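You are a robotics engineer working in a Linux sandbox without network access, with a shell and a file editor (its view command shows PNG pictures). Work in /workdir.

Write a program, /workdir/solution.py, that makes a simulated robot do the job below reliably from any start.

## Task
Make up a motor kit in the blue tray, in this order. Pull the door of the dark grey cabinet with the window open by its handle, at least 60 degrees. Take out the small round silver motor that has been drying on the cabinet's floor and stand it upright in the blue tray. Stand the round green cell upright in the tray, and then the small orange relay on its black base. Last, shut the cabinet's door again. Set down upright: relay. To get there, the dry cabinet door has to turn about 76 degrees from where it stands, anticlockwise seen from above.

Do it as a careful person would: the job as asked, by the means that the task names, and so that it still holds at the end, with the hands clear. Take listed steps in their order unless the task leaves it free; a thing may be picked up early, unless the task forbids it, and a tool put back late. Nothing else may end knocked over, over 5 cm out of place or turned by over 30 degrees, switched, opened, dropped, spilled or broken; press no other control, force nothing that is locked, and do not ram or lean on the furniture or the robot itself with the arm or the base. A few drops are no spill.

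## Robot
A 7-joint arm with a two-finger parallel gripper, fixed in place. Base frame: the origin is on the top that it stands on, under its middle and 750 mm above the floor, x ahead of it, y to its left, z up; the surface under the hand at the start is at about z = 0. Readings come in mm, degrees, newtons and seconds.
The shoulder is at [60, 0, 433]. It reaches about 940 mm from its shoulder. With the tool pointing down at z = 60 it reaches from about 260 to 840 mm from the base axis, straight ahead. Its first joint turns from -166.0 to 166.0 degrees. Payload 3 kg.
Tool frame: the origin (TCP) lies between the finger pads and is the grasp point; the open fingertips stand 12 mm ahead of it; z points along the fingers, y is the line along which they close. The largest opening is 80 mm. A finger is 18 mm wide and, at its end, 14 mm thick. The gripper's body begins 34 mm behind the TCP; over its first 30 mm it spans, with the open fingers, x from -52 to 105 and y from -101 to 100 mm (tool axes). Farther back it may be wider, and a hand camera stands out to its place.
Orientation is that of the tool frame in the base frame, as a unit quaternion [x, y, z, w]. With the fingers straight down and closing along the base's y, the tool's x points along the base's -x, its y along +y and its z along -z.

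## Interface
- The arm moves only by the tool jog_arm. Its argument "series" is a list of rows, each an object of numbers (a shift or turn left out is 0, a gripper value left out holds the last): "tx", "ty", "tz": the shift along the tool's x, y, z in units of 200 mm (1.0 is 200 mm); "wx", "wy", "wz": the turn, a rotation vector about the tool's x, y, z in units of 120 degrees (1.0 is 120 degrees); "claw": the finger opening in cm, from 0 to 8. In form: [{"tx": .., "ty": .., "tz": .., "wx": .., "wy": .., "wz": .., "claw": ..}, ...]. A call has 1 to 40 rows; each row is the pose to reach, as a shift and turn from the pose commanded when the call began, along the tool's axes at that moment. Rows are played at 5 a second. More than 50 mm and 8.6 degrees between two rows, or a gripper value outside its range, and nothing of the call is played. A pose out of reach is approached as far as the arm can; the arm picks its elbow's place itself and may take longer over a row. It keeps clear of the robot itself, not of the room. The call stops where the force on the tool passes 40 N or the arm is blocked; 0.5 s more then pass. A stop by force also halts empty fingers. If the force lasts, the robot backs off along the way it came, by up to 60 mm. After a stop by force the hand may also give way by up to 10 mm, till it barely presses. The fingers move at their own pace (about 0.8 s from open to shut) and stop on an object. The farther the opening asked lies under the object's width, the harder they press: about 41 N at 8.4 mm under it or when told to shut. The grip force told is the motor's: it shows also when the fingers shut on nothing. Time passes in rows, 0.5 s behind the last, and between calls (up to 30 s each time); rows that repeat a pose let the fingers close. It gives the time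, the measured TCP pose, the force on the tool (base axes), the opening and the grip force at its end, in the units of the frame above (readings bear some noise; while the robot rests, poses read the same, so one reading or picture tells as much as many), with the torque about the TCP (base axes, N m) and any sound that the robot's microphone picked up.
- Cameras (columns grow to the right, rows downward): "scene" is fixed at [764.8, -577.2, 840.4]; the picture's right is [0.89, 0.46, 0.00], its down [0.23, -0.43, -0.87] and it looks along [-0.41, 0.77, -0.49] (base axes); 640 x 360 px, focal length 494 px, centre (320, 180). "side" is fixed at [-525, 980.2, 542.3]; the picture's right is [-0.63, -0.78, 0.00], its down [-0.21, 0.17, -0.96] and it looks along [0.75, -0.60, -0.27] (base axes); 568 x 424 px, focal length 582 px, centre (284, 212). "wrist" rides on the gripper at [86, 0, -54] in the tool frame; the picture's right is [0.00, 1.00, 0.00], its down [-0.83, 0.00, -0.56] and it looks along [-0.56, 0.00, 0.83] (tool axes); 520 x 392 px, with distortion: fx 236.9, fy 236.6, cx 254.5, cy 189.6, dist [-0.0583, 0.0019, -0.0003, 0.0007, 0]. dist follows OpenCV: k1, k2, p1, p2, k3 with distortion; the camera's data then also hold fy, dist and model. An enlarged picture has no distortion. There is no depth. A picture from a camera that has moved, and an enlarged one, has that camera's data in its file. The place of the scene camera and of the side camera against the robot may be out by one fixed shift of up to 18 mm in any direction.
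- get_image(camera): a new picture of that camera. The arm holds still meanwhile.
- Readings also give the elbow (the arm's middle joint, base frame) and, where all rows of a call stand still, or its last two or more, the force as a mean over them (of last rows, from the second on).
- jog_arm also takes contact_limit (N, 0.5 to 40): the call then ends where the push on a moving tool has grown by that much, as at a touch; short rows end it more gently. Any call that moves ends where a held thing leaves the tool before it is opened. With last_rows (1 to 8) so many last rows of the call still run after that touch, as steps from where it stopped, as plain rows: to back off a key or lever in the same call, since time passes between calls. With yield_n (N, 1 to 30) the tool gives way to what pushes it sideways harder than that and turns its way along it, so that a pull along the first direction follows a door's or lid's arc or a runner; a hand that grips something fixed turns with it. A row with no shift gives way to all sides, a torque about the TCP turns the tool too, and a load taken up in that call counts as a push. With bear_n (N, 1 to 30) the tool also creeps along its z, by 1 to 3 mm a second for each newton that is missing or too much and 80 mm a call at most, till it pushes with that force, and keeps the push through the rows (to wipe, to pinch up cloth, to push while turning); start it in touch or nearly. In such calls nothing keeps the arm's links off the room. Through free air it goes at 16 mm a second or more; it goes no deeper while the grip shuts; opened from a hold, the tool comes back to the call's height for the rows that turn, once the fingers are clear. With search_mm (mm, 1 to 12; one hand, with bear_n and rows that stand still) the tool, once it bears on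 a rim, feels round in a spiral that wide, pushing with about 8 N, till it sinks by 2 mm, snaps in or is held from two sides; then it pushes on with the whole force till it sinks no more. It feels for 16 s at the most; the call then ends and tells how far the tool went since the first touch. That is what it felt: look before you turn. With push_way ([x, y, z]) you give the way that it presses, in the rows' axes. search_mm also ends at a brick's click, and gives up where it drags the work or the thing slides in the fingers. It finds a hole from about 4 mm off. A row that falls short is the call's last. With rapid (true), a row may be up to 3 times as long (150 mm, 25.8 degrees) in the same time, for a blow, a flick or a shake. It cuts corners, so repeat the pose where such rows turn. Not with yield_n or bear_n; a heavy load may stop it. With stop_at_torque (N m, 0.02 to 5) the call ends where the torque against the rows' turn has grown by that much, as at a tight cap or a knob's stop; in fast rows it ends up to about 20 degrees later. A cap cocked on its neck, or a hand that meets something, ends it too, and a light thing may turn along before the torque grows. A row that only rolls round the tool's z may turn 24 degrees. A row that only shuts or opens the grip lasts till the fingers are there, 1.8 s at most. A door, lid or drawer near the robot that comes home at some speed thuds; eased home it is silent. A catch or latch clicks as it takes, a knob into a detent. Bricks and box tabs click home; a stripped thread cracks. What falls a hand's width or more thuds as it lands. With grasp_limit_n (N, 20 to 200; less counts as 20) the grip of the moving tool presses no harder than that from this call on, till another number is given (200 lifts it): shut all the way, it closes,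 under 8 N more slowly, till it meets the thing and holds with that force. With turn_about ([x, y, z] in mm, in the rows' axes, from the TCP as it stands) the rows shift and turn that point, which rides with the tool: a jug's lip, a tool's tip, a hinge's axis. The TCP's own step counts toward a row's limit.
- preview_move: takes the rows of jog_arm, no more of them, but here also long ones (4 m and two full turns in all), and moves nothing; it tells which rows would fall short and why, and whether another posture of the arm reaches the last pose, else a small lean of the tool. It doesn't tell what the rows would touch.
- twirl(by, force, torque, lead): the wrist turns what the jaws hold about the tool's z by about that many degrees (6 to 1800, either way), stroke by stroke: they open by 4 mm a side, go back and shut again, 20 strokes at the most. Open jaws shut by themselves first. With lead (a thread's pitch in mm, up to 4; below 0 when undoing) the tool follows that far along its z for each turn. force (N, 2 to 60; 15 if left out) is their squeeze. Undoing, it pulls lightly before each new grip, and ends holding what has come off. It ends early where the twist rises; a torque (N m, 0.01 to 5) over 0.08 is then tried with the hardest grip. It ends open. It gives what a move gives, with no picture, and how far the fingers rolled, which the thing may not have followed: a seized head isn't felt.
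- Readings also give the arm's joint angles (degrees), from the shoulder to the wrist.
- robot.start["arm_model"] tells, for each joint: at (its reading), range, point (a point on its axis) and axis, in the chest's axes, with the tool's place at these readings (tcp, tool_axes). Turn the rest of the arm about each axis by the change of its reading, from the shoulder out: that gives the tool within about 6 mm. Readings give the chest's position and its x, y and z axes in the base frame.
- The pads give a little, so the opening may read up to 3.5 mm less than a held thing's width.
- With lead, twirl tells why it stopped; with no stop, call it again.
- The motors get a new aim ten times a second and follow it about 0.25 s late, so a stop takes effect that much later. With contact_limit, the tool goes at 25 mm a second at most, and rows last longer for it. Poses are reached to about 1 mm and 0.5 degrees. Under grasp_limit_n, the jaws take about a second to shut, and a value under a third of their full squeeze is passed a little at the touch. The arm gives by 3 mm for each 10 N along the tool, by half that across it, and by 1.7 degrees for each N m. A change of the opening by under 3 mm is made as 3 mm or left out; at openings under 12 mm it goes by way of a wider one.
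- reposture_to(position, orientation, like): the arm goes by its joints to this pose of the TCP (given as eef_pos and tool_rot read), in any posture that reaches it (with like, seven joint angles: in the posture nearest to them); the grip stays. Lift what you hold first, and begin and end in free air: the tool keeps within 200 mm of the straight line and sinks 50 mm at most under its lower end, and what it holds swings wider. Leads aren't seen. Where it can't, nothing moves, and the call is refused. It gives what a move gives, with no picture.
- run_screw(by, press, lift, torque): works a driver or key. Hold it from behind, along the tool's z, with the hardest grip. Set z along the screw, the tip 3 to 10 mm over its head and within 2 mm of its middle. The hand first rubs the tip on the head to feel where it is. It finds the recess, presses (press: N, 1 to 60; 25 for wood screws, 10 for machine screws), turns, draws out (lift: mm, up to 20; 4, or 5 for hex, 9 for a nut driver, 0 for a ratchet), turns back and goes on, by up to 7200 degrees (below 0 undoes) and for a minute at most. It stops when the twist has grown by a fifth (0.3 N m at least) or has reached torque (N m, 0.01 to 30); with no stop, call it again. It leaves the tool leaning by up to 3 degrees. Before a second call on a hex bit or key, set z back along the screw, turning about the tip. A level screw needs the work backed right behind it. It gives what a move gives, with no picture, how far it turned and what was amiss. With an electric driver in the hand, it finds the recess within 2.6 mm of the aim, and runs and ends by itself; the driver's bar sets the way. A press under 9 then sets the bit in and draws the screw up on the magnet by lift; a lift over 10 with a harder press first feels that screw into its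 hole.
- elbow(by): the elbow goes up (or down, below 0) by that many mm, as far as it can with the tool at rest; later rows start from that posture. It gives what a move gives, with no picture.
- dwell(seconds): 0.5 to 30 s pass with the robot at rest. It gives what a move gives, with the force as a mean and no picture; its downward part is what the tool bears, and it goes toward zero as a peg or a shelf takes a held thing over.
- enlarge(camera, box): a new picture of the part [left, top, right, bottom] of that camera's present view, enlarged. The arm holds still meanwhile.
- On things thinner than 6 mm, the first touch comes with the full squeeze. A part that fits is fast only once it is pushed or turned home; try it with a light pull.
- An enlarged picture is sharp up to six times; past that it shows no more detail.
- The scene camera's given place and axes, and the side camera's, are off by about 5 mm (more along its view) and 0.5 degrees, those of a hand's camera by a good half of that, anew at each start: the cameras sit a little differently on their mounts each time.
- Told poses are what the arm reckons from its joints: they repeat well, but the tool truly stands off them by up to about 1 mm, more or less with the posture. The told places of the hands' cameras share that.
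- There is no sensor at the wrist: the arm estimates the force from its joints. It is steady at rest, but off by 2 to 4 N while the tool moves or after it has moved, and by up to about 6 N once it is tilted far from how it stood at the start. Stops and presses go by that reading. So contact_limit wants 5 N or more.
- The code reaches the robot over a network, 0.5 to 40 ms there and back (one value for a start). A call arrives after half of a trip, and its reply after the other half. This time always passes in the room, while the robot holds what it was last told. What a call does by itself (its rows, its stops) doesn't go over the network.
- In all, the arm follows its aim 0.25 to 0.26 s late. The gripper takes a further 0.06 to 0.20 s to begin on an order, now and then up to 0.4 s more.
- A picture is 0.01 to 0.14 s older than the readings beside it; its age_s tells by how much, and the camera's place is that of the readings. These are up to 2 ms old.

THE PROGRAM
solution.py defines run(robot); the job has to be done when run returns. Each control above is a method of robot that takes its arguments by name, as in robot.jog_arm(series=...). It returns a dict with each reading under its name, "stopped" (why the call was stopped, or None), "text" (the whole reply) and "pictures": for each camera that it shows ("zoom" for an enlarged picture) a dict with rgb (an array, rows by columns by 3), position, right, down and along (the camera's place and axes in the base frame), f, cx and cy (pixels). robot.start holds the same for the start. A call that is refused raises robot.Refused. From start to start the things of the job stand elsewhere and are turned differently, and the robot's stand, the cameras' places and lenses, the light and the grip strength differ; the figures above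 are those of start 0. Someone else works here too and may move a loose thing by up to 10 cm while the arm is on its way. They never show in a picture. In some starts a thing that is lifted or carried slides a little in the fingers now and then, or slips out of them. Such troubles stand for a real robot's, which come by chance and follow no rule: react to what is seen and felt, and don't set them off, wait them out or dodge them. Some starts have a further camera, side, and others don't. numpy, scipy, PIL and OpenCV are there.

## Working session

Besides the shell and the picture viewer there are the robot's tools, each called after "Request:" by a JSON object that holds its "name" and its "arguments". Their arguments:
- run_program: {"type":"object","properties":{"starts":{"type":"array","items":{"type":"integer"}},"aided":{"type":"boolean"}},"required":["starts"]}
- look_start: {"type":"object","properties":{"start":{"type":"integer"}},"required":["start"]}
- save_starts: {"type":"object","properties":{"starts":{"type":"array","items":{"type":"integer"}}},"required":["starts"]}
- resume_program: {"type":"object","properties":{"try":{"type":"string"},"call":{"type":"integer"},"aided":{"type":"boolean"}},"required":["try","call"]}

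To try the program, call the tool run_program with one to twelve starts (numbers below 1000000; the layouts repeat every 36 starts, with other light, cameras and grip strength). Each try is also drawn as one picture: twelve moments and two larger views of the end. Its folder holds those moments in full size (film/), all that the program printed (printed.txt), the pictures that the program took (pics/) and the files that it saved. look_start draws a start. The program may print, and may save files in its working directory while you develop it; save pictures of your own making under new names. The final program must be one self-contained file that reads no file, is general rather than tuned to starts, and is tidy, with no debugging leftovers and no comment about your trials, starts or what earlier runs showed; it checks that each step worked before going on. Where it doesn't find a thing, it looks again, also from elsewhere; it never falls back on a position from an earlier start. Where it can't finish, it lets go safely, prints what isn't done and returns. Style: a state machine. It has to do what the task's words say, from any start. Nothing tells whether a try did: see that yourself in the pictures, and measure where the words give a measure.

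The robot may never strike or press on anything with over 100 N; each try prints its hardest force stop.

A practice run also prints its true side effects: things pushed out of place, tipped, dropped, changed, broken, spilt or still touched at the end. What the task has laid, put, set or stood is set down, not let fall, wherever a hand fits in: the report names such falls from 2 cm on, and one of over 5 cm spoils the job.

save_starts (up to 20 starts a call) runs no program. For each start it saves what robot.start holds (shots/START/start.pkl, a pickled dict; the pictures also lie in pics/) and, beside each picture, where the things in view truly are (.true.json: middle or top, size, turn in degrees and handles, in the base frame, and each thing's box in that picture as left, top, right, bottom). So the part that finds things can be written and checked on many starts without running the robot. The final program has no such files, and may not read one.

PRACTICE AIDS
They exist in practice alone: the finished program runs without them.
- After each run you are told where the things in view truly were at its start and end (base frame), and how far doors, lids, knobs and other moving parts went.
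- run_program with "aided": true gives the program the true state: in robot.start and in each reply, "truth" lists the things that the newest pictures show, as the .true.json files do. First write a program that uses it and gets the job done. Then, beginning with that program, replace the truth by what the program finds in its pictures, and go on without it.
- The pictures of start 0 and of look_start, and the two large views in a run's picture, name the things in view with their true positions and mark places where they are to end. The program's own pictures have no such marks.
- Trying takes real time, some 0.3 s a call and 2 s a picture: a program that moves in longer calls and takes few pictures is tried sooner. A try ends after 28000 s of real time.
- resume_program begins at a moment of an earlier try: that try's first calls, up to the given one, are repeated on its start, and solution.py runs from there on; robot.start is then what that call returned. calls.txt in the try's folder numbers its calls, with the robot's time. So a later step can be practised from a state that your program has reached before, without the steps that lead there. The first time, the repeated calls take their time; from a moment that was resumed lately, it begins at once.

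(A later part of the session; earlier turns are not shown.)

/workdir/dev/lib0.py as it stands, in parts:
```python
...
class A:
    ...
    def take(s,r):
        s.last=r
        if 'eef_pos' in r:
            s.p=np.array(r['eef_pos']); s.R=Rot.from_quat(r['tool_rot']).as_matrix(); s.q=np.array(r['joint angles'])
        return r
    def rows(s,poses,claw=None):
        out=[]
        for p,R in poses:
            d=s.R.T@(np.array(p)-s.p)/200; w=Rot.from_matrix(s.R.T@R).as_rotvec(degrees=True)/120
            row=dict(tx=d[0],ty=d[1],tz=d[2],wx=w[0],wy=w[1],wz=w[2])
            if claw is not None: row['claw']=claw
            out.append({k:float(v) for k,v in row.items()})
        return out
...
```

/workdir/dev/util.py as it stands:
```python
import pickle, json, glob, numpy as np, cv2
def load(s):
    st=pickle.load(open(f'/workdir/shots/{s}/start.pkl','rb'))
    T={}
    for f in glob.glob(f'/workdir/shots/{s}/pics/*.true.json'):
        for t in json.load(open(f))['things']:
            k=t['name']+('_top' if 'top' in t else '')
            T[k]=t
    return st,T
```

View /workdir/dev/a.png

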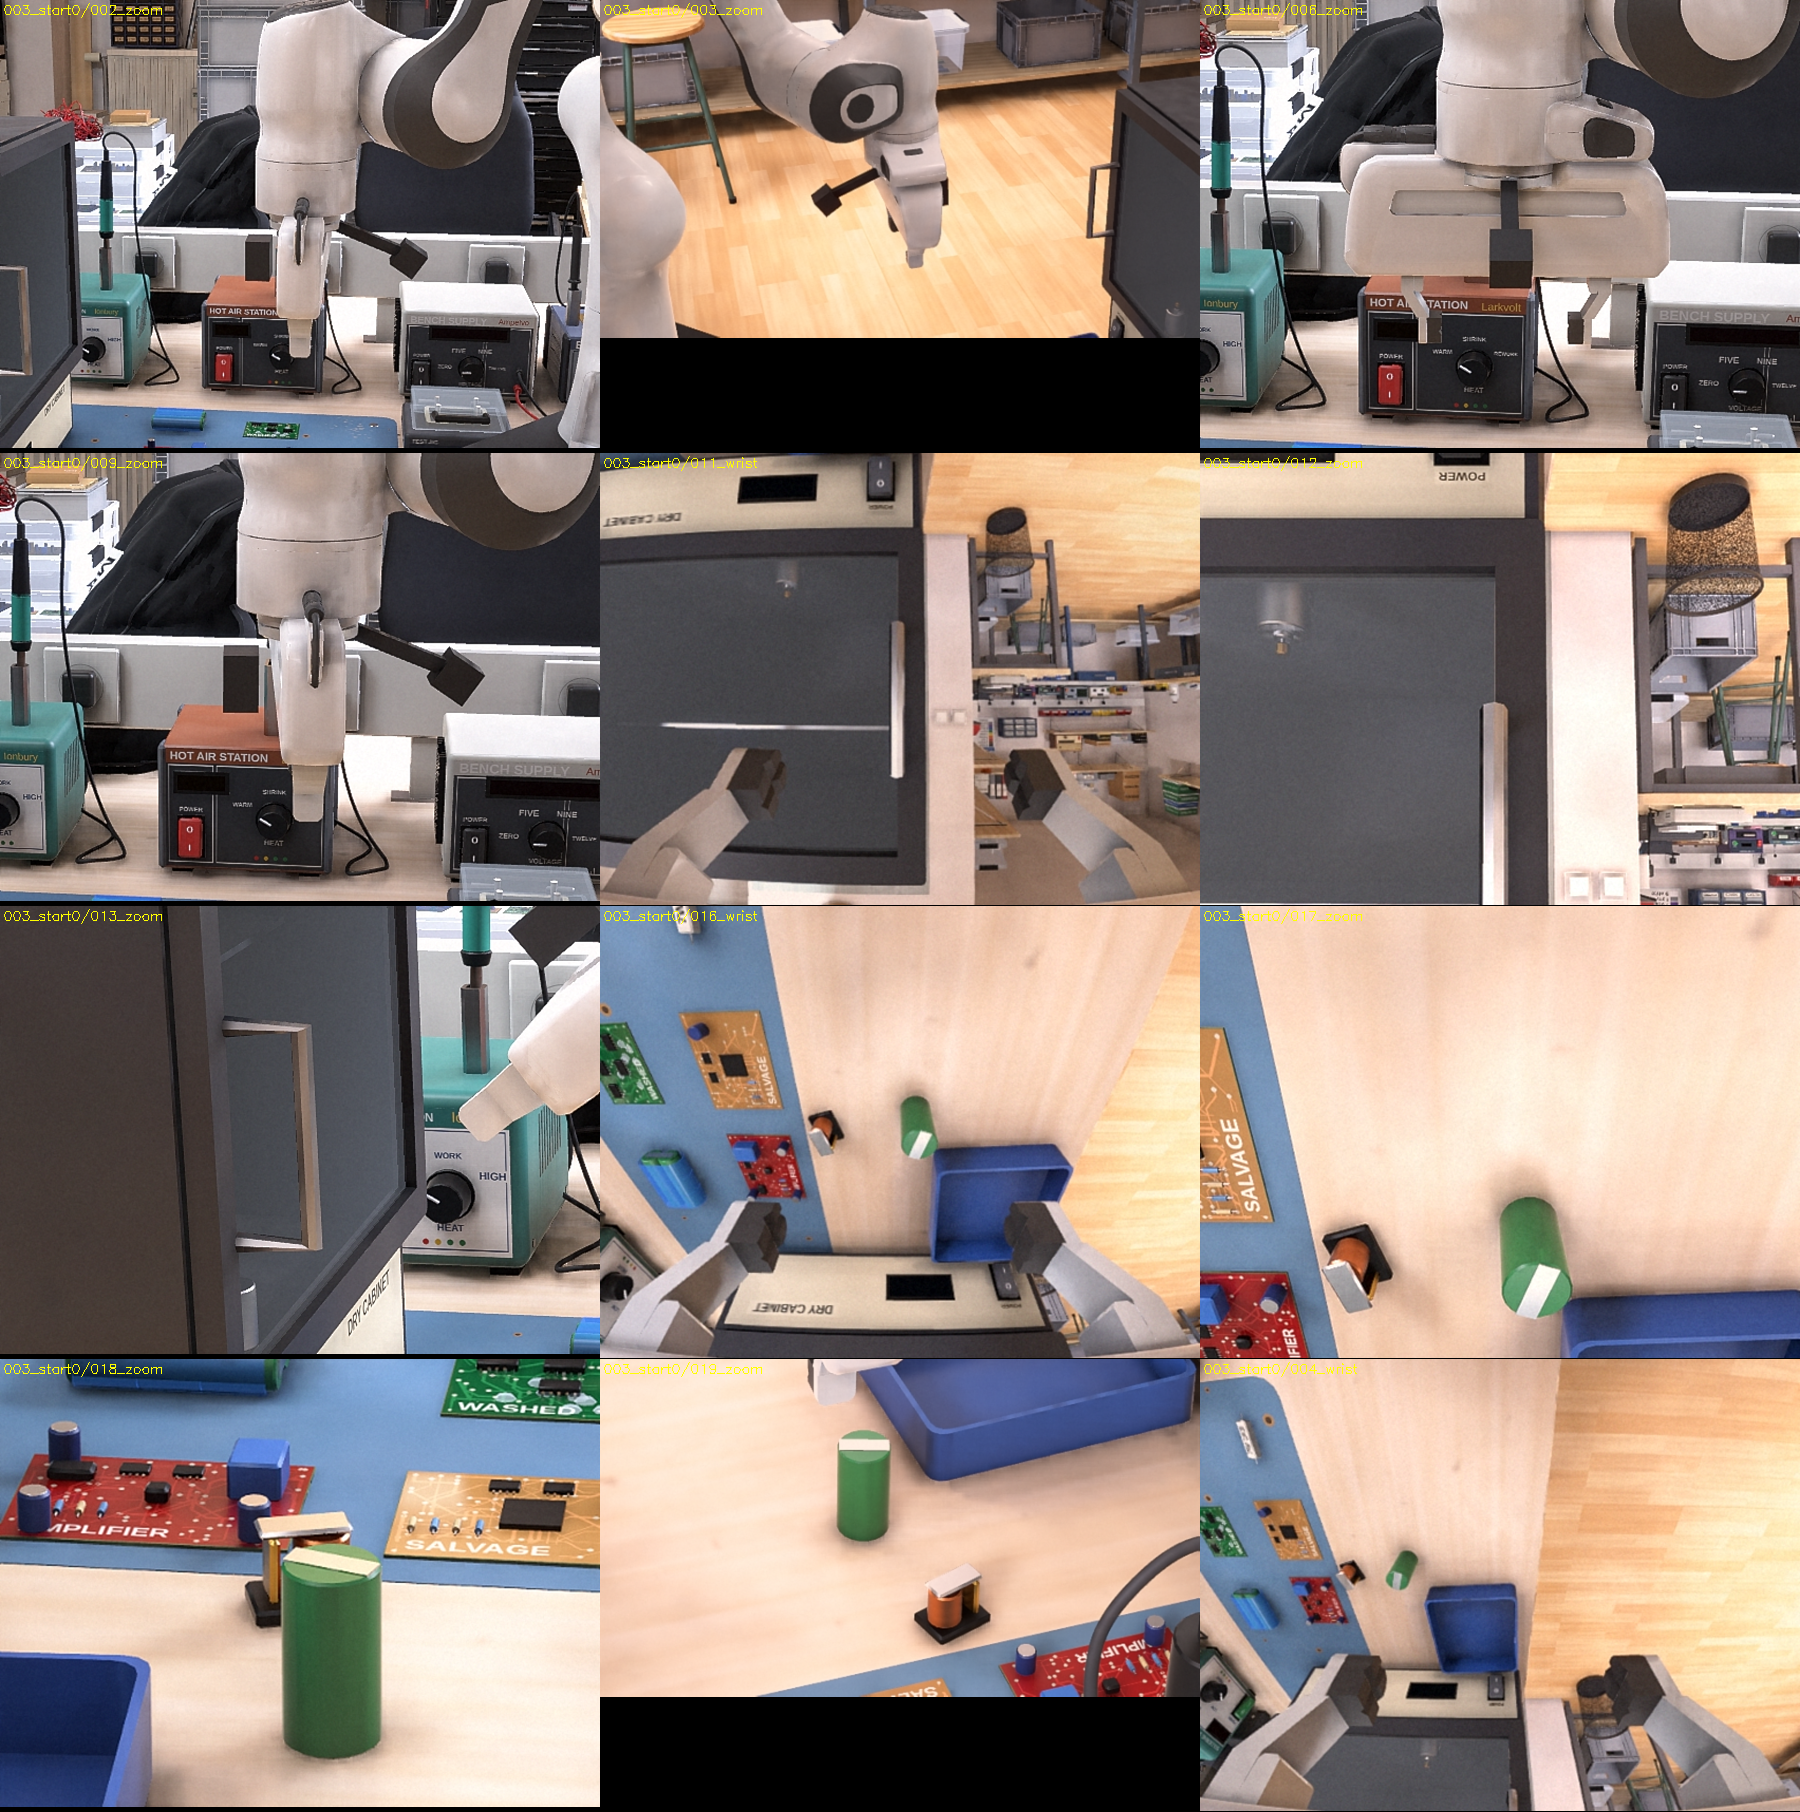

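```bash
cd /workdir; cat > dev/kin.py <<'E'
import numpy as np, pickle
from scipy.spatial.transform import Rotation as Rot
np.set_printoptions(suppress=True,linewidth=200,precision=1)
def ori(yaw,tilt,roll=0):
    y,t=np.radians(yaw),np.radians(tilt)
    z=np.array([np.sin(t)*np.cos(y),np.sin(t)*np.sin(y),-np.cos(t)]); yy=np.array([-np.sin(y),np.cos(y),0])
    return np.column_stack([np.cross(yy,z),yy,z])@Rot.from_euler('z',roll,degrees=True).as_matrix()
st=pickle.load(open('/workdir/shots/0/start.pkl','rb')); M=st['arm_model']
AT=np.array(M['at']); PT=np.array(M['point'])+st['chest position']; AX=np.array(M['axis']); AX/=np.linalg.norm(AX,axis=1)[:,None]
TCP=np.array(M['tcp'])+st['chest position']; TR=np.array(M['tool_axes']).T; RANGE=np.array(M['range'])
def fk(q):
    R=np.eye(3); t=np.zeros(3); P=[];A=[]
    for i in range(7):
        P.append(R@PT[i]+t); A.append(R@AX[i])
        r=Rot.from_rotvec(AX[i]*np.radians(q[i]-AT[i])).as_matrix()
        t=t+R@(PT[i]-r@PT[i]); R=R@r
    p=R@TCP+t; P=np.array(P);A=np.array(A)
    J=np.vstack([np.cross(A,p-P).T/1000,A.T])
    return p,R@TR,J,P,A
def track(q,p,R,W=np.ones(7),it=5):
    q=np.array(q,float)
    for _ in range(it):
        p0,R0,J,_,_=fk(q)
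        e=np.r_[(p-p0)/1000,Rot.from_matrix(R@R0.T).as_rotvec()]
        Jw=J*W
        q+=np.degrees(W*(Jw.T@np.linalg.solve(Jw@Jw.T+1e-6*np.eye(6),e)))
    return q
def line(q,p,R,n=30,W=np.ones(7),show=False):
    p0,R0=fk(q)[:2]; w=Rot.from_matrix(R0.T@R).as_rotvec()
    for i in range(1,n+1):
        q=track(q,p0+(np.array(p)-p0)*i/n,R0@Rot.from_rotvec(w*i/n).as_matrix(),W)
        if show: print(q)
    return q
if __name__=='__main__':
    p,R,J,P,A=fk(np.zeros(7)); print(p,R.round(2),P,A.round(2),sep='\n')
    q=AT
    for p,o,real in [([200,330,250],(45,0),[ 68.2,-11.2,-1.2,163.6,-0.8,27.8,22.7]),([200,330,250],(-40,0),[ 58.7,-11.4,9.2,163.6,4.,27.7,104.5]),([200,330,250],(50,0),[ 68.4,-11.3,-1.5,163.8,-0.3,27.3,16.7]),([300,455,280],(45,50),[ 152.8,-51.3,-94.2,148.3,-132.3,53.8,107. ]),([330,280,150],(45,0),[ 139.2,-55.1,-109.,148.9,-85.,51.2,55. ])]:
        print(line(q,p,ori(*o)),np.array(real),fk(real)[0]); q=np.array(real)
E
python3 dev/kin.py
```

```text
[ -27.9   -0.2 1340.2]
[[ 1.  0.  0.]
 [-0.  1.  0.]
 [-0. -0.  1.]]
[[  59.9   -0.1  433.1]
 [  59.9   -0.1  433.1]
 [  60.    -0.1  749.2]
 [ 142.5   -0.1  749.1]
 [  60.1   -0.1 1133.2]
 [  60.1   -0.1 1133.2]
 [ -27.9   -0.1 1240.2]]
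[[ 0.  0.  1.]
 [ 0.  1.  0.]
 [ 0. -0.  1.]
 [ 0.  1. -0.]
 [ 0.  0.  1.]
 [ 0.  1. -0.]
 [ 0.  0.  1.]]
[ 69.5 -11.2  -2.8 163.6  -1.2  27.6  22.8] [ 68.2 -11.2  -1.2 163.6  -0.8  27.8  22.7] [199.2 329.5 249.7]
[ 57.4 -11.3  10.7 163.6   4.5  27.7 103.9] [ 58.7 -11.4   9.2 163.6   4.   27.7 104.5] [199.9 329.8 250.3]
[ 70.2 -11.2  -3.6 163.6  -1.5  27.6  18.1] [ 68.4 -11.3  -1.5 163.8  -0.3  27.3  16.7] [199.6 329.7 249.9]
[  39.2    5.5   21.5  140.5 -137.5   19.8  147.9] [ 152.8  -51.3  -94.2  148.3 -132.3   53.8  107. ] [300.3 454.6 280.1]
[ 140.5  -52.3 -109.9  148.9  -83.4   48.5   55. ] [ 139.2  -55.1 -109.   148.9  -85.    51.2   55. ] [329.3 278.9 149.2]
```

```bash
cd /workdir; cat >> dev/util.py <<'E'
np.set_printoptions(suppress=True,linewidth=200,precision=1)
def loadpic(f):
    c=json.load(open(f[:-4]+'.json')); c={k:(np.array(v) if isinstance(v,list) else v) for k,v in c.items()}
    c['rgb']=cv2.imread(f)[:,:,::-1].copy(); return c
def proj(c,P):
    d=np.asarray(P,float)-c['position']; z=d@c['along']; x=d@c['right']/z; y=d@c['down']/z
    if c.get('dist') is not None:
        k1,k2,p1,p2,k3=c['dist']; r2=x*x+y*y; g=1+k1*r2+k2*r2*r2
        x,y=x*g+2*p1*x*y+p2*(r2+2*x*x),y*g+p1*(r2+2*y*y)+2*p2*x*y
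    return np.stack([c['cx']+c['f']*x,c['cy']+c.get('fy',c['f'])*y],-1),z
def ray(c,px):
    px=np.asarray(px,float); x=(px[...,0]-c['cx'])/c['f']; y=(px[...,1]-c['cy'])/c.get('fy',c['f'])
    if c.get('dist') is not None:
        k1,k2,p1,p2,k3=c['dist']; x0,y0=x,y
        for _ in range(10):
            r2=x*x+y*y; g=1+k1*r2+k2*r2*r2
            x,y=(x0-2*p1*x*y-p2*(r2+2*x*x))/g,(y0-p1*(r2+2*y*y)-2*p2*x*y)/g
    return x[...,None]*c['right']+y[...,None]*c['down']+c['along']
def onz(c,px,z):
    d=ray(c,px); return c['position']+d*((z-c['position'][2])/d[...,2])[...,None]
def hframe(T):
    m=T['damp motor']; a=np.radians(m['yaw']+180); R=np.array([[np.cos(a),-np.sin(a),0],[np.sin(a),np.cos(a),0],[0,0,1]])
    o=np.array(T['dry cabinet door']['pivot'])*[1,1,0]
    return o,R
def drawline(im,c,a,b,col=(0,255,0),sc=1):
    P=np.linspace(a,b,20); px,z=proj(c,P); d=P-c['position']
    ok=(z>5)&(np.linalg.norm(d,axis=1)<2.4*z)
    px=(px*sc-0.5)*16
    for i in range(19):
        if ok[i] and ok[i+1]: cv2.line(im,tuple(px[i].astype(int).tolist()),tuple(px[i+1].astype(int).tolist()),col,1,cv2.LINE_AA,4)
def drawbox(im,c,lo,hi,o=np.zeros(3),R=np.eye(3),col=(0,255,0),sc=1):
    import itertools
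    C=list(itertools.product(*zip(lo,hi)))
    for a in C:
        for b in C:
            if a<b and sum(x!=y for x,y in zip(a,b))==1: drawline(im,c,o+R@np.array(a),o+R@np.array(b),col,sc)
def big(c,sc): return cv2.resize(c['rgb'][:,:,::-1],None,fx=sc,fy=sc,interpolation=cv2.INTER_CUBIC)
E
python3 -c "
import sys; sys.path.insert(0,'dev')
from util import *
ims=[]
for s,cam in [(11,'scene'),(0,'scene'),(20,'scene'),(27,'scene')]:
    st,T=load(s); c=st['pictures'][cam]; im=big(c,1.5); o,R=hframe(T)
    drawbox(im,c,(-220,-180,70),(180,180,100),sc=1.5)
    drawbox(im,c,(10,-2,0),(290,358,400),o,R,sc=1.5)
    drawbox(im,c,(-8,-2,100),(10,358,400),o,R,(0,0,255),sc=1.5)
    ims.append(im)
cv2.imwrite('dev/a.png',np.vstack([np.hstack(ims[:2]),np.hstack(ims[2:])]))
"
```

```text
(no output)
```

View /workdir/dev/a.png

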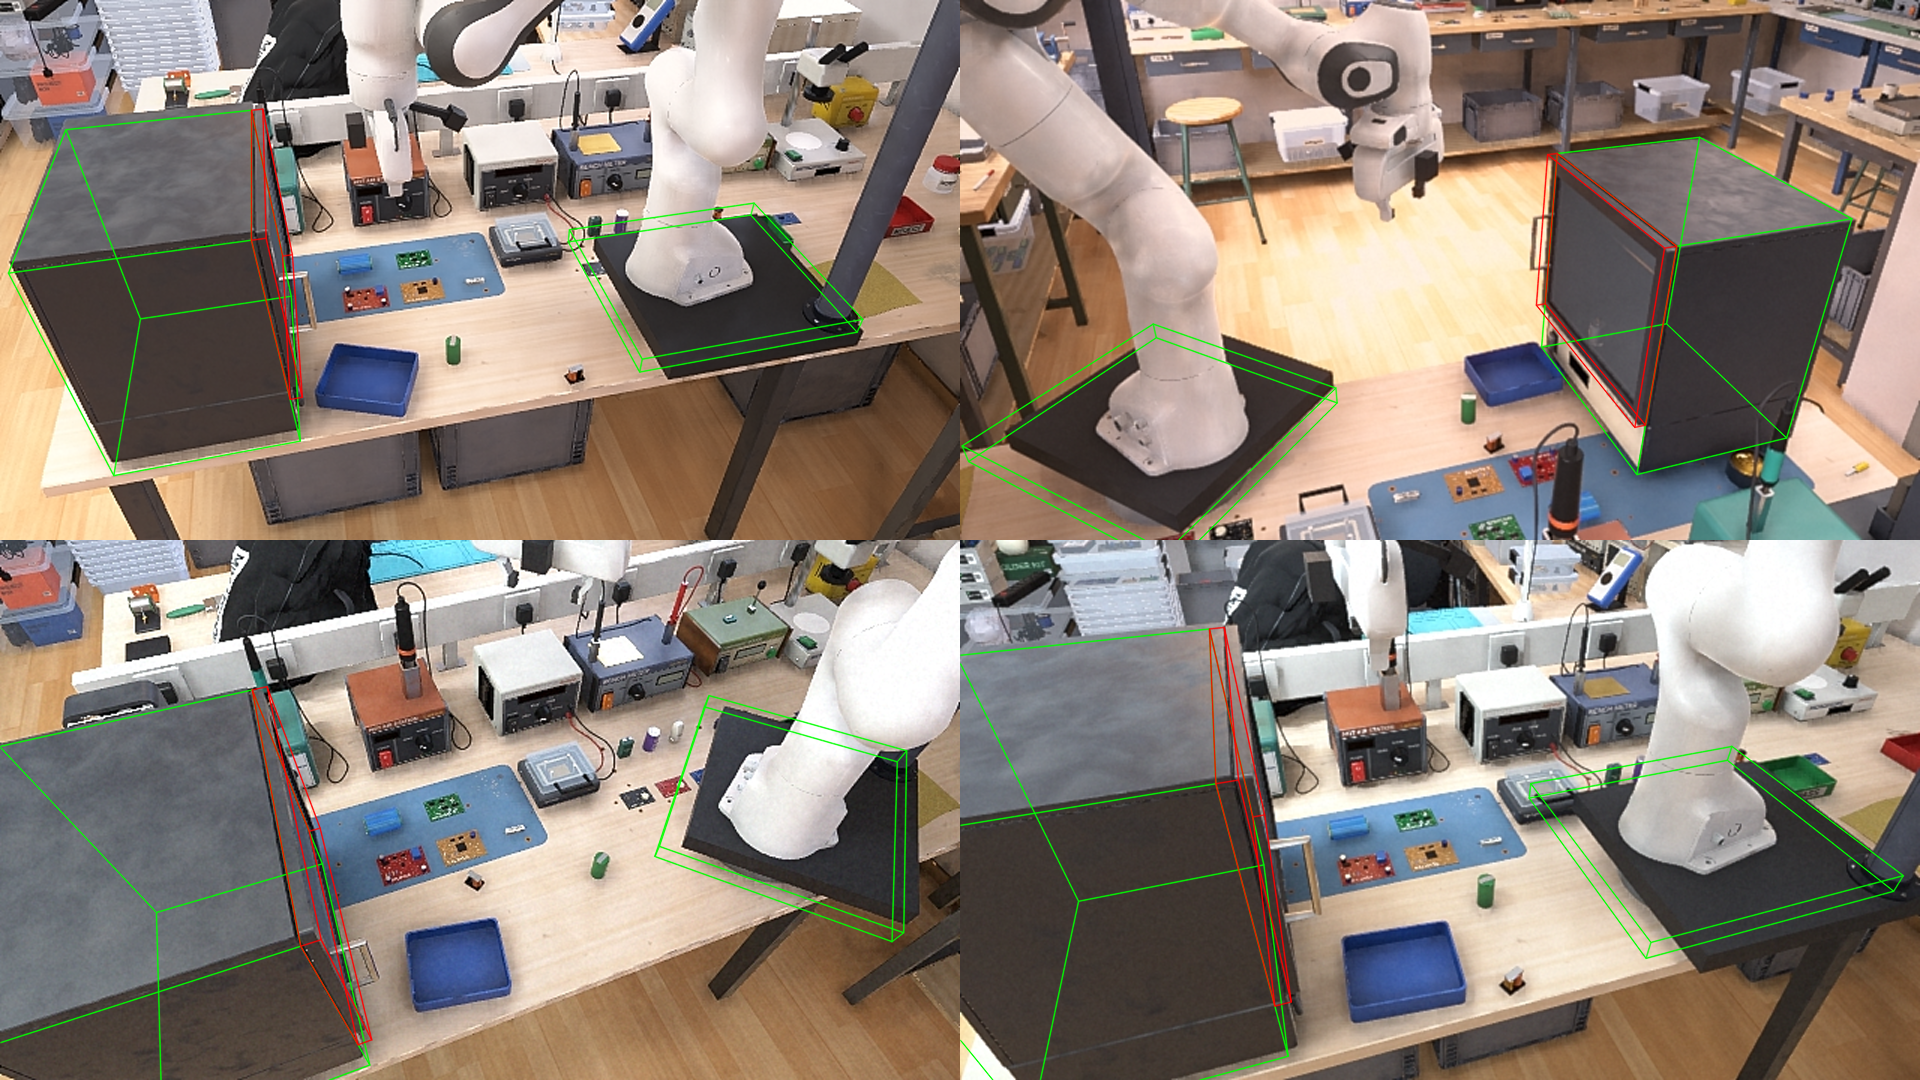

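```bash
cd /workdir; python3 -c "
import sys; sys.path.insert(0,'dev')
from util import *
def L(s,cam): return load(s)[0]['pictures'][cam]
c=L(11,'scene'); print(onz(c,np.array([[667,365],[858,333],[590,238],[750,215],[828,313]])/1.5,100))
c=L(0,'scene'); print(onz(c,np.array([[1332-960,372],[1140-960,335],[1005-960,430],[1180-960,512]])/1.5,100))
c=L(27,'scene'); print(onz(c,np.array([[1700-960,960-540],[1567-960,787-540],[1735-960,757-540],[1875-960,875-540]])/1.5,100))
c=L(20,'wrist'); print(onz(c,np.array([[1118-696,893-784],[1110-696,893-784]]),100),onz(c,np.array([[1110-696,893-784]]),75))
c=L(12,'wrist'); print(onz(c,np.array([[1065-696,1218-1176]]),100),onz(c,np.array([[1065-696,1218-1176]]),75))
ims=[]
for s,cam in [(11,'scene'),(0,'side'),(20,'wrist'),(14,'side'),(12,'wrist'),(31,'scene')]:
    st,T=load(s); c=st['pictures'][cam]; im=big(c,1); o,R=hframe(T)
    drawbox(im,c,(-210,-150,70),(140,215,100),sc=1)
    drawline(im,c,np.array([-170,175,100]),np.array([-170,175,900]),(0,0,255))
    ims.append(cv2.copyMakeBorder(im,0,424-im.shape[0],0,640-im.shape[1],0))
cv2.imwrite('dev/a.png',np.vstack([np.hstack(ims[:3]),np.hstack(ims[3:])]))
"
```

```text
[[ 147.1  201.   100. ]
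 [-191.7  207.2  100. ]
 [ 150.1 -145.   100. ]
 [-190.  -143.5  100. ]
 [-172.   152.1  100. ]]
[[ 150.   212.2  100. ]
 [-213.8  143.4  100. ]
 [-196.6 -129.3  100. ]
 [ 148.2 -125.9  100. ]]
[[ 139.2  221.1  100. ]
 [ 126.7 -152.9  100. ]
 [-201.2 -148.   100. ]
 [-183.7  167.2  100. ]]
[[ 134.1 -131.2  100. ]
 [ 134.5 -145.9  100. ]] [[ 141.1 -128.9   75. ]]
[[ 140.3 -132.8  100. ]] [[ 140.9 -122.3   75. ]]
```

View /workdir/dev/a.png

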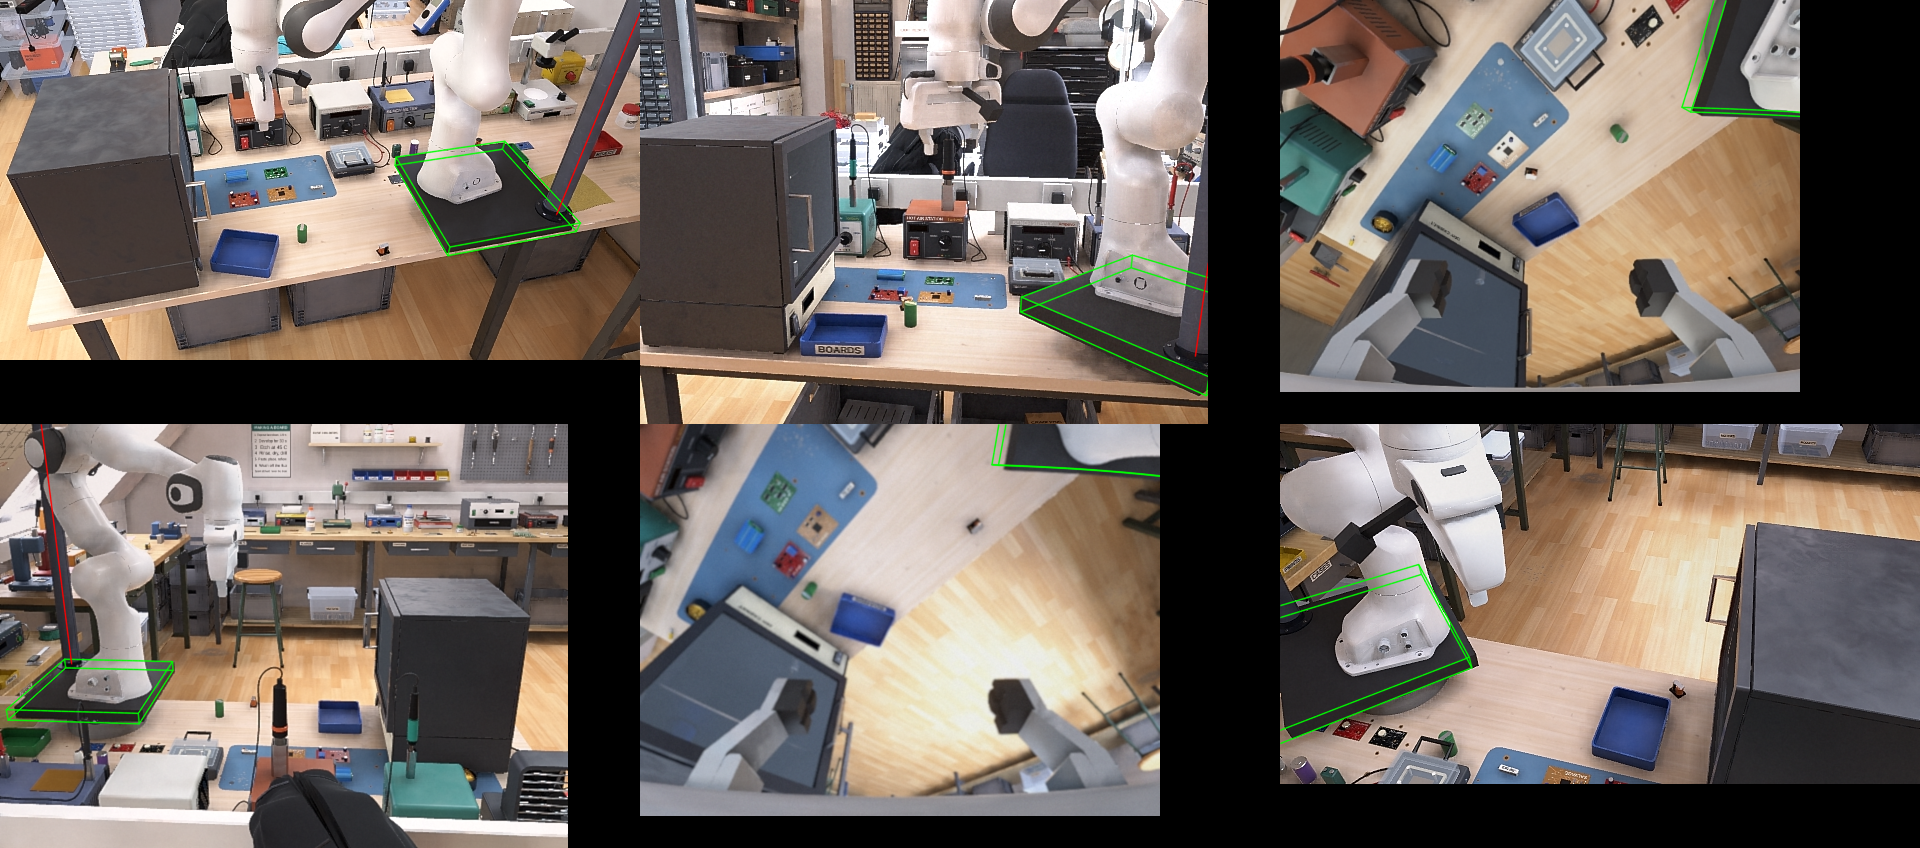

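```bash
cd /workdir; cat > dev/mk1.py <<'E'
import sys; sys.path.insert(0,'dev')
from kin import *
qs=[[0,-20,0,140,0,60,0],[40,-25,-40,140,-20,60,-170],[-60,30,60,130,-40,30,-150],[0,10,0,140,0,10,-180],[70,40,-70,140,60,30,-40]]
for q in qs:
    p,R=fk(q)[:2]; print(q,p,R[:,2].round(2))
E
python3 dev/mk1.py
cat dev/lib0.py > solution.py; cat >> solution.py <<'E'
def run(robot):
    a=A(robot)
    M=robot.start['arm_model']
    AT=np.array(M['at']); PT=np.array(M['point'])+robot.start['chest position']; AX=np.array(M['axis']); AX/=np.linalg.norm(AX,axis=1)[:,None]
    TCP=np.array(M['tcp'])+robot.start['chest position']; TR=np.array(M['tool_axes']).T
    def fk(q):
        R=np.eye(3); t=np.zeros(3)
        for i in range(7):
            r=Rot.from_rotvec(AX[i]*np.radians(q[i]-AT[i])).as_matrix()
            t=t+R@(PT[i]-r@PT[i]); R=R@r
        return R@TCP+t,R@TR
    log=[]
    rng=np.random.default_rng(0)
    for q in [[0,-20,0,140,0,60,0],[40,-25,-40,140,-20,60,-170],[-60,30,60,130,-40,30,-150],[0,10,0,140,0,10,-180],[70,40,-70,140,60,30,-40],[0,0,0,150,0,20,0]]:
        p,R=fk(q)
        try:
            r=a.take(robot.reposture_to(position=p.tolist(),orientation=Rot.from_matrix(R).as_quat().tolist(),like=[float(x) for x in q]))
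        except robot.Refused as e:
            print('refused',e); continue
        print('repost',q,'->',a.q,p,a.p,r['time'],r['stopped']); print(r['text'].split('\n')[-4:])
        for i in range(2):
            r=a.take(robot.jog_arm(series=[{}]*5)); print('  still',a.q,r['time'])
        for i in range(5):
            q0=a.q; d=rng.normal(size=3); d*=50/np.linalg.norm(d); w=rng.normal(size=3); w*=np.radians(10)/np.linalg.norm(w)
            for sg in (1,-1):
                q0=a.q
                r=a.take(robot.jog_arm(series=a.rows(a.line(a.p+sg*d,Rot.from_rotvec(sg*w).as_matrix()@a.R,20,4))))
                log.append((q0,a.q))
        print('  after',a.q,r['time'])
    r=a.take(robot.elbow(by=-30)); print(r['text'])
    pickle.dump(log,open('iklog.pkl','wb'))
E
```

```text
[0, -20, 0, 140, 0, 60, 0] [491.2  -0.2 430.7] [-0.  0. -1.]
[40, -25, -40, 140, -20, 60, -170] [496.9 -24.2 422.5] [ 0. -0. -1.]
[-60, 30, 60, 130, -40, 30, -150] [619.7  30.  255.1] [ 0.2  0.1 -1. ]
[0, 10, 0, 140, 0, 10, -180] [613.   -0.  274.2] [ 0.3  0.  -0.9]
[70, 40, -70, 140, 60, 30, -40] [546.3 -84.3 222.9] [ 0.1 -0.2 -1. ]
```

Request:
{"name": "run_program", "arguments": {"starts": [22]}}

```text
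start 22: the program ran to its end; ended at 107 s after 79 calls; force stops 0; side effects: none; picture: runs/004_start22/film.png
truly, at the start (base frame, mm): dry cabinet door middle [771.0, -42.0, 250.0], turned to 0.0 degrees (shut 0.0, open 92.0); damp motor middle [810.0, 0.0, 125.0], turned 180.0 degrees; blue board tray top [665.0, 72.0, 3.0], turned -57.0 degrees; cell with a tab middle [307.0, 78.0, 25.0], turned -93.0 degrees; open relay middle [378.0, -68.0, 13.0], turned -99.0 degrees
truly, at the end (base frame, mm): dry cabinet door middle [771.0, -42.0, 250.0], turned to 0.0 degrees (shut 0.0, open 92.0); damp motor middle [810.0, 0.0, 125.0], turned 180.0 degrees; blue board tray top [665.0, 72.0, 3.0], turned -57.0 degrees; cell with a tab middle [307.0, 78.0, 25.0], turned -93.0 degrees; open relay middle [378.0, -68.0, 13.0], turned -99.0 degrees; blue board tray middle [665.0, 72.0, 15.0], turned -57.0 degrees; salvage board middle [530.0, -160.0, 7.0], turned 180.0 degrees; power resistor middle [425.0, -160.0, 5.0], turned 176.0 degrees; amplifier board middle [640.0, -160.0, 7.0], turned 180.0 degrees; dry cabinet power switch middle [773.0, 95.0, 45.0], turned to -7.0 degrees (shut -7.0, open 7.0); washed board middle [530.0, -260.0, 1.0], turned 180.0 degrees; sleeved cell pack middle [650.0, -260.0, 10.0], turned 180.0 degrees; test jig clamp lid middle [300.0, -233.0, 55.0], turned to -0.0 degrees (shut 0.0, open 100.0); test jig middle [300.0, -240.0, 20.0], turned 180.0 degrees; dry cabinet middle [920.0, -45.0, 200.0], turned -90.0 degrees; hot air station heat knob middle [527.0, -379.0, 60.0], turned to 0.0 degrees (shut 0.0, open 120.0)
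truly, parts that move: dry cabinet door turns from 0 (shut) to 92 (open) degrees: 0 at the start, 0 to 0 on the way, 0 at the end; dry cabinet power switch turns from -7 (shut) to 7 (open) degrees: -7 at the start, -7 to -7 on the way, -7 at the end; test jig clamp lid turns from 0 (shut) to 100 (open) degrees: -0 at the start, -0 to -0 on the way, -0 at the end; hot air station heat knob turns from 0 (shut) to 120 (open) degrees: 0 at the start, 0 to 0 on the way, 0 at the end; hot air station power switch turns from -7 (shut) to 7 (open) degrees: -7 at the start, -7 to -7 on the way, -7 at the end
after [  40.   -25.2  -40.1  140.3  -20.1   59.7 -170.2] 33.9
repost [-60, 30, 60, 130, -40, 30, -150] -> [ -60.    29.9   60.   130.   -39.6   30.1 -150.3] [619.7  29.9 255.3] [619.8  29.2 255.1] 37.5 None
['joint angles: [-60.0, 29.9, 60.0, 130.0, -39.6, 30.1, -150.3]', 'elbow: [218.9, -131.8, 686.1]', 'chest position: [-0.1, 0.1, 433.2]', 'chest axes: [[1.0, 0.0, 0.0], [0.0, 1.0, 0.0], [0.0, 0.0, 1.0]]']
  still [ -60.    29.9   59.9  130.   -39.6   30.1 -150.3] 39.0
  still [ -60.    29.9   59.9  130.   -39.6   30.1 -150.3] 40.5
  after [ -58.8   28.9   58.8  130.3  -37.4   29.3 -151.7] 51.7
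repost [0, 10, 0, 140, 0, 10, -180] -> [  -3.4   10.     3.2  139.9   -1.2   10.3 -179.2] [613.   -0.1 274.4] [613.2   0.2 274.7] 54.0 None
['joint angles: [-3.4, 10.0, 3.2, 139.9, -1.2, 10.3, -179.2]', 'elbow: [195.9, -2.9, 730.0]', 'chest position: [-0.1, 0.1, 433.2]', 'chest axes: [[1.0, 0.0, 0.0], [0.0, 1.0, 0.0], [0.0, 0.0, 1.0]]']
  still [  -3.4   10.     3.2  139.9   -1.3   10.4 -179.1] 55.5
  still [  -3.4   10.     3.2  139.9   -1.3   10.4 -179.1] 57.0
  after [ -14.    10.4   12.6  139.7   -9.5   10.4 -172.6] 68.7
repost [70, 40, -70, 140, 60, 30, -40] -> [ 68.9  37.8 -68.9 140.4  57.5  28.3 -38.6] [546.3 -84.  223.1] [545.9 -84.3 223. ] 72.5 None
['joint angles: [68.9, 37.8, -68.9, 140.4, 57.5, 28.3, -38.6]', 'elbow: [209.8, 175.0, 665.0]', 'chest position: [-0.1, 0.1, 433.2]', 'chest axes: [[1.0, 0.0, 0.0], [0.0, 1.0, 0.0], [0.0, 0.0, 1.0]]']
  still [ 68.8  37.7 -68.9 140.4  57.5  28.2 -38.7] 74.0
  still [ 68.8  37.7 -68.9 140.4  57.5  28.2 -38.7] 75.5
  after [ 67.7  35.7 -67.7 140.7  54.4  26.6 -36.7] 86.9
repost [0, 0, 0, 150, 0, 20, 0] -> [  5.3   0.   -5.3 150.1  -0.4  19.9   0.4] [528.4   0.1 269.4] [528.6  -0.1 269.1] 89.6 None
['joint angles: [5.3, 0.0, -5.3, 150.1, -0.4, 19.9, 0.4]', 'elbow: [141.9, 0.1, 749.1]', 'chest position: [-0.1, 0.1, 433.2]', 'chest axes: [[1.0, 0.0, 0.0], [0.0, 1.0, 0.0], [0.0, 0.0, 1.0]]']
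  still [  5.3   0.   -5.3 150.1  -0.3  19.9   0.3] 91.1
  still [  5.3   0.   -5.3 150.1  -0.3  19.9   0.3] 92.6
  after [  1.8  -0.2  -1.8 150.2  -0.3  19.7   0.1] 103.8
time: 106.9
eef_pos: [527.9, 1.3, 269.5]
tool_rot: [-0.003, 0.996, 0.0, 0.088]
contact_force: [0.4, -1.0, 0.6]
ft_torque: [0.08, 0.07, -0.21]
opening: 79.9
grasp_force: 0.1
joint angles: [88.6, -17.5, -93.6, 147.8, -39.7, 26.0, 28.2]
elbow: [139.8, -101.9, 733.1]
chest position: [-0.1, 0.1, 433.2]
chest axes: [[1.0, 0.0, 0.0], [0.0, 1.0, 0.0], [0.0, 0.0, 1.0]]
```

```bash
cd /workdir; cut -c1-200 runs/004_start22/printed.txt | head -12; python3 -c "
import sys; sys.path.insert(0,'dev')
from kin import *
log=pickle.load(open('runs/004_start22/iklog.pkl','rb'))
for q0,q1 in log[::1]:
    p,R=fk(q1)[:2]; qp=line(q0,p,R,6)
    J=fk(q1)[2]; n=np.linalg.svd(J)[2][-1]; n*=np.sign(n[0])
    print(q0,'d',q1-q0,'null err %.1f'%((q1-qp)@n),(n*10))
" | awk 'NR%10<5 && NR%10>0'
```

```text
repost [0, -20, 0, 140, 0, 60, 0] -> [  0.9 -20.   -0.9 140.   -0.3  60.1   0.3] [491.1   0.1 430.9] [490.9   0.  430.8] 0.8 None
['joint angles: [0.9, -20.0, -0.9, 140.0, -0.3, 60.1, 0.3]', 'elbow: [29.1, -1.9, 757.8]', 'chest position: [-0.1, 0.1, 433.2]', 'chest axes: [[1.0, 0.0, 0.0], [0.0, 1.0, 0.0], [0.0, 0.0, 1.0]]']
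  still [  0.9 -20.1  -0.8 140.   -0.3  60.1   0.3] 2.3
  still [  0.9 -20.1  -0.8 140.   -0.3  60.1   0.3] 3.8
  after [  0.8 -20.2  -0.7 140.1  -0.2  60.   -0.1] 15.0
repost [40, -25, -40, 140, -20, 60, -170] -> [  39.4  -25.   -39.5  140.1  -19.9   59.7 -170.1] [496.9 -24.3 422.7] [497.1 -24.5 422.7] 19.7 None
['joint angles: [39.4, -25.0, -39.5, 140.1, -19.9, 59.7, -170.1]', 'elbow: [35.0, -88.9, 746.1]', 'chest position: [-0.1, 0.1, 433.2]', 'chest axes: [[1.0, 0.0, 0.0], [0.0, 1.0, 0.0], [0.0, 0.0, 1.0]]
  still [  39.4  -25.   -39.4  140.1  -19.8   59.7 -170.1] 21.2
  still [  39.4  -25.   -39.4  140.1  -19.8   59.7 -170.1] 22.8
  after [  40.   -25.2  -40.1  140.3  -20.1   59.7 -170.2] 33.9
repost [-60, 30, 60, 130, -40, 30, -150] -> [ -60.    29.9   60.   130.   -39.6   30.1 -150.3] [619.7  29.9 255.3] [619.8  29.2 255.1] 37.5 None
['joint angles: [-60.0, 29.9, 60.0, 130.0, -39.6, 30.1, -150.3]', 'elbow: [218.9, -131.8, 686.1]', 'chest position: [-0.1, 0.1, 433.2]', 'chest axes: [[1.0, 0.0, 0.0], [0.0, 1.0, 0.0], [0.0, 0.0, 1.0]
[  0.9 -20.1  -0.8 140.   -0.3  60.1   0.3] d [ 0.7 -5.  -2.5 -0.8  1.2 -2.2 -7.8] null err -0.0 [ 6.8 -0.2 -6.1  0.  -3.2 -0.   2.6]
[  1.6 -25.1  -3.3 139.2   0.9  57.9  -7.5] d [-0.8  5.1  2.6  0.8 -1.3  2.2  8. ] null err 0.1 [ 6.9 -0.  -6.5 -0.  -2.6  0.   2.1]
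[  0.8 -20.   -0.7 140.   -0.4  60.1   0.5] d [-0.3  6.3  6.2 -2.1 -9.5 -7.4 11.1] null err -0.0 [ 6.9  0.2 -6.7 -0.1 -2.   0.3  1.5]
[  0.5 -13.7   5.5 137.9  -9.9  52.7  11.6] d [  0.3  -6.4  -6.1   2.2   9.7   7.2 -11.6] null err 0.0 [ 6.9 -0.  -6.5 -0.  -2.6  0.   2.1]
[  39.4  -25.   -39.4  140.1  -19.8   59.7 -170.1] d [-1.5 -9.3 -3.   5.8  2.4  4.  -8.2] null err -0.2 [ 5.8 -2.9 -5.1 -0.3 -4.3  1.2  3.6]
[  37.9  -34.3  -42.4  145.9  -17.4   63.7 -178.3] d [ 1.5  9.6  3.  -6.  -2.2 -3.6  7.7] null err -0.0 [ 6.4 -2.1 -5.7 -0.2 -3.5  1.1  2.8]
[  39.4  -24.7  -39.4  139.9  -19.6   60.1 -170.6] d [ -2.6 -13.7   1.    4.7  -1.1   1.6  -5.6] null err -0.2 [ 5.8 -2.7 -4.7 -0.3 -4.5  1.5  3.7]
[  36.8  -38.4  -38.4  144.6  -20.7   61.7 -176.2] d [ 2.4 13.6 -0.9 -4.4  0.9 -1.9  5.9] null err 0.0 [ 6.4 -2.1 -5.7 -0.2 -3.6  1.1  2.8]
[ -60.    29.9   59.9  130.   -39.6   30.1 -150.3] d [-3.8 -8.3  5.2 -1.4  5.7 11.5 -0.3] null err 0.1 [ 4.3 -3.7 -4.7  0.5  5.3 -2.1 -3.5]
[ -63.8   21.6   65.1  128.6  -33.9   41.6 -150.6] d [  4.2   8.1  -5.4   1.5  -5.8 -11.8   0.6] null err 0.2 [ 3.8 -3.5 -3.9  0.7  6.1 -2.3 -4. ]
[ -59.6   29.7   59.7  130.1  -39.7   29.8 -150. ] d [13.4  0.3 -5.9 -9.5 -5.6  9.7  4.9] null err 0.2 [ 4.5 -3.3 -5.2  0.6  5.1 -2.6 -3. ]
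[ -46.2   30.    53.8  120.6  -45.3   39.5 -145.1] d [-13.5  -0.9   5.8   9.8   6.4 -10.2  -5.4] null err 0.3 [ 3.8 -3.4 -3.9  0.7  6.1 -2.3 -4. ]
[  -3.4   10.     3.2  139.9   -1.3   10.4 -179.1] d [  9.7   1.1  -5.9  -0.3 -16.6   1.1  11.1] null err -0.6 [ 6.4  0.  -5.9  0.2  4.  -0.4 -3. ]
[   6.3   11.1   -2.7  139.6  -17.9   11.5 -168. ] d [-10.   -1.1   6.1   0.3  15.2  -1.3  -9.7] null err -0.7 [ 6.4 -0.1 -5.8  0.   4.1 -0.1 -3.1]
[  -3.7   10.     3.4  139.9   -2.7   10.2 -177.7] d [  6.6   7.5  -9.8  -3.4 -15.9  -1.3   5.9] null err -0.9 [ 5.3  0.1 -4.5  0.4  5.7 -0.5 -4.3]
[   2.9   17.5   -6.4  136.5  -18.6    8.9 -171.8] d [-8.4 -7.5 11.3  3.4 14.9  1.2 -5.5] null err -0.8 [ 6.3 -0.1 -5.8  0.1  4.1 -0.1 -3.1]
[ 68.8  37.7 -68.9 140.4  57.5  28.2 -38.7] d [ 6.1 11.9 -1.2 -5.8 -5.4  3.7 18. ] null err -0.8 [ 2.   4.8 -2.1 -0.8  6.3  3.6 -3.8]
[ 74.9  49.6 -70.1 134.6  52.1  31.9 -20.7] d [ -6.6 -12.7   1.8   5.9   4.2  -4.5 -17.2] null err -0.9 [ 2.7  4.6 -2.6 -0.8  6.1  3.7 -3.7]
[ 68.3  36.9 -68.3 140.5  56.3  27.4 -37.9] d [  0.7  -4.9   9.6   8.8  16.1 -20.9 -11.7] null err 1.6 [ 3.7  3.7 -3.2 -0.9  5.9  3.6 -3.8]
[ 69.   32.  -58.7 149.3  72.4   6.5 -49.6] d [ -0.5   5.2  -9.8  -8.9 -16.4  21.5  12.2] null err -0.8 [ 2.7  4.6 -2.6 -0.8  6.1  3.7 -3.7]
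[  5.3   0.   -5.3 150.1  -0.3  19.9   0.3] d [  2.3   6.   -2.8   2.1 -16.7  -7.1  24.7] null err 0.1 [ 7.   0.1 -6.5  0.1  2.5 -0.2 -1.8]
[  7.6   6.   -8.1 152.2 -17.   12.8  25. ] d [ -3.2  -6.    3.8  -2.1  16.7   7.  -24.7] null err 0.1 [ 7.1 -0.  -7.1  0.   0.  -0.  -0. ]
[  4.4   0.   -4.3 150.1  -0.3  19.8   0.3] d [ -1.5   9.8   0.3  -5.2 -27.8  -0.4  25.2] null err -7.2 [ 6.8  0.  -6.5  0.2  2.7 -0.5 -1.9]
[  2.9   9.8  -4.  144.9 -28.1  19.4  25.5] d [ -5.1  -9.9   6.3   5.1  29.    0.9 -26.3] null err 0.2 [ 7.1 -0.  -7.1  0.  -0.  -0.   0. ]
```

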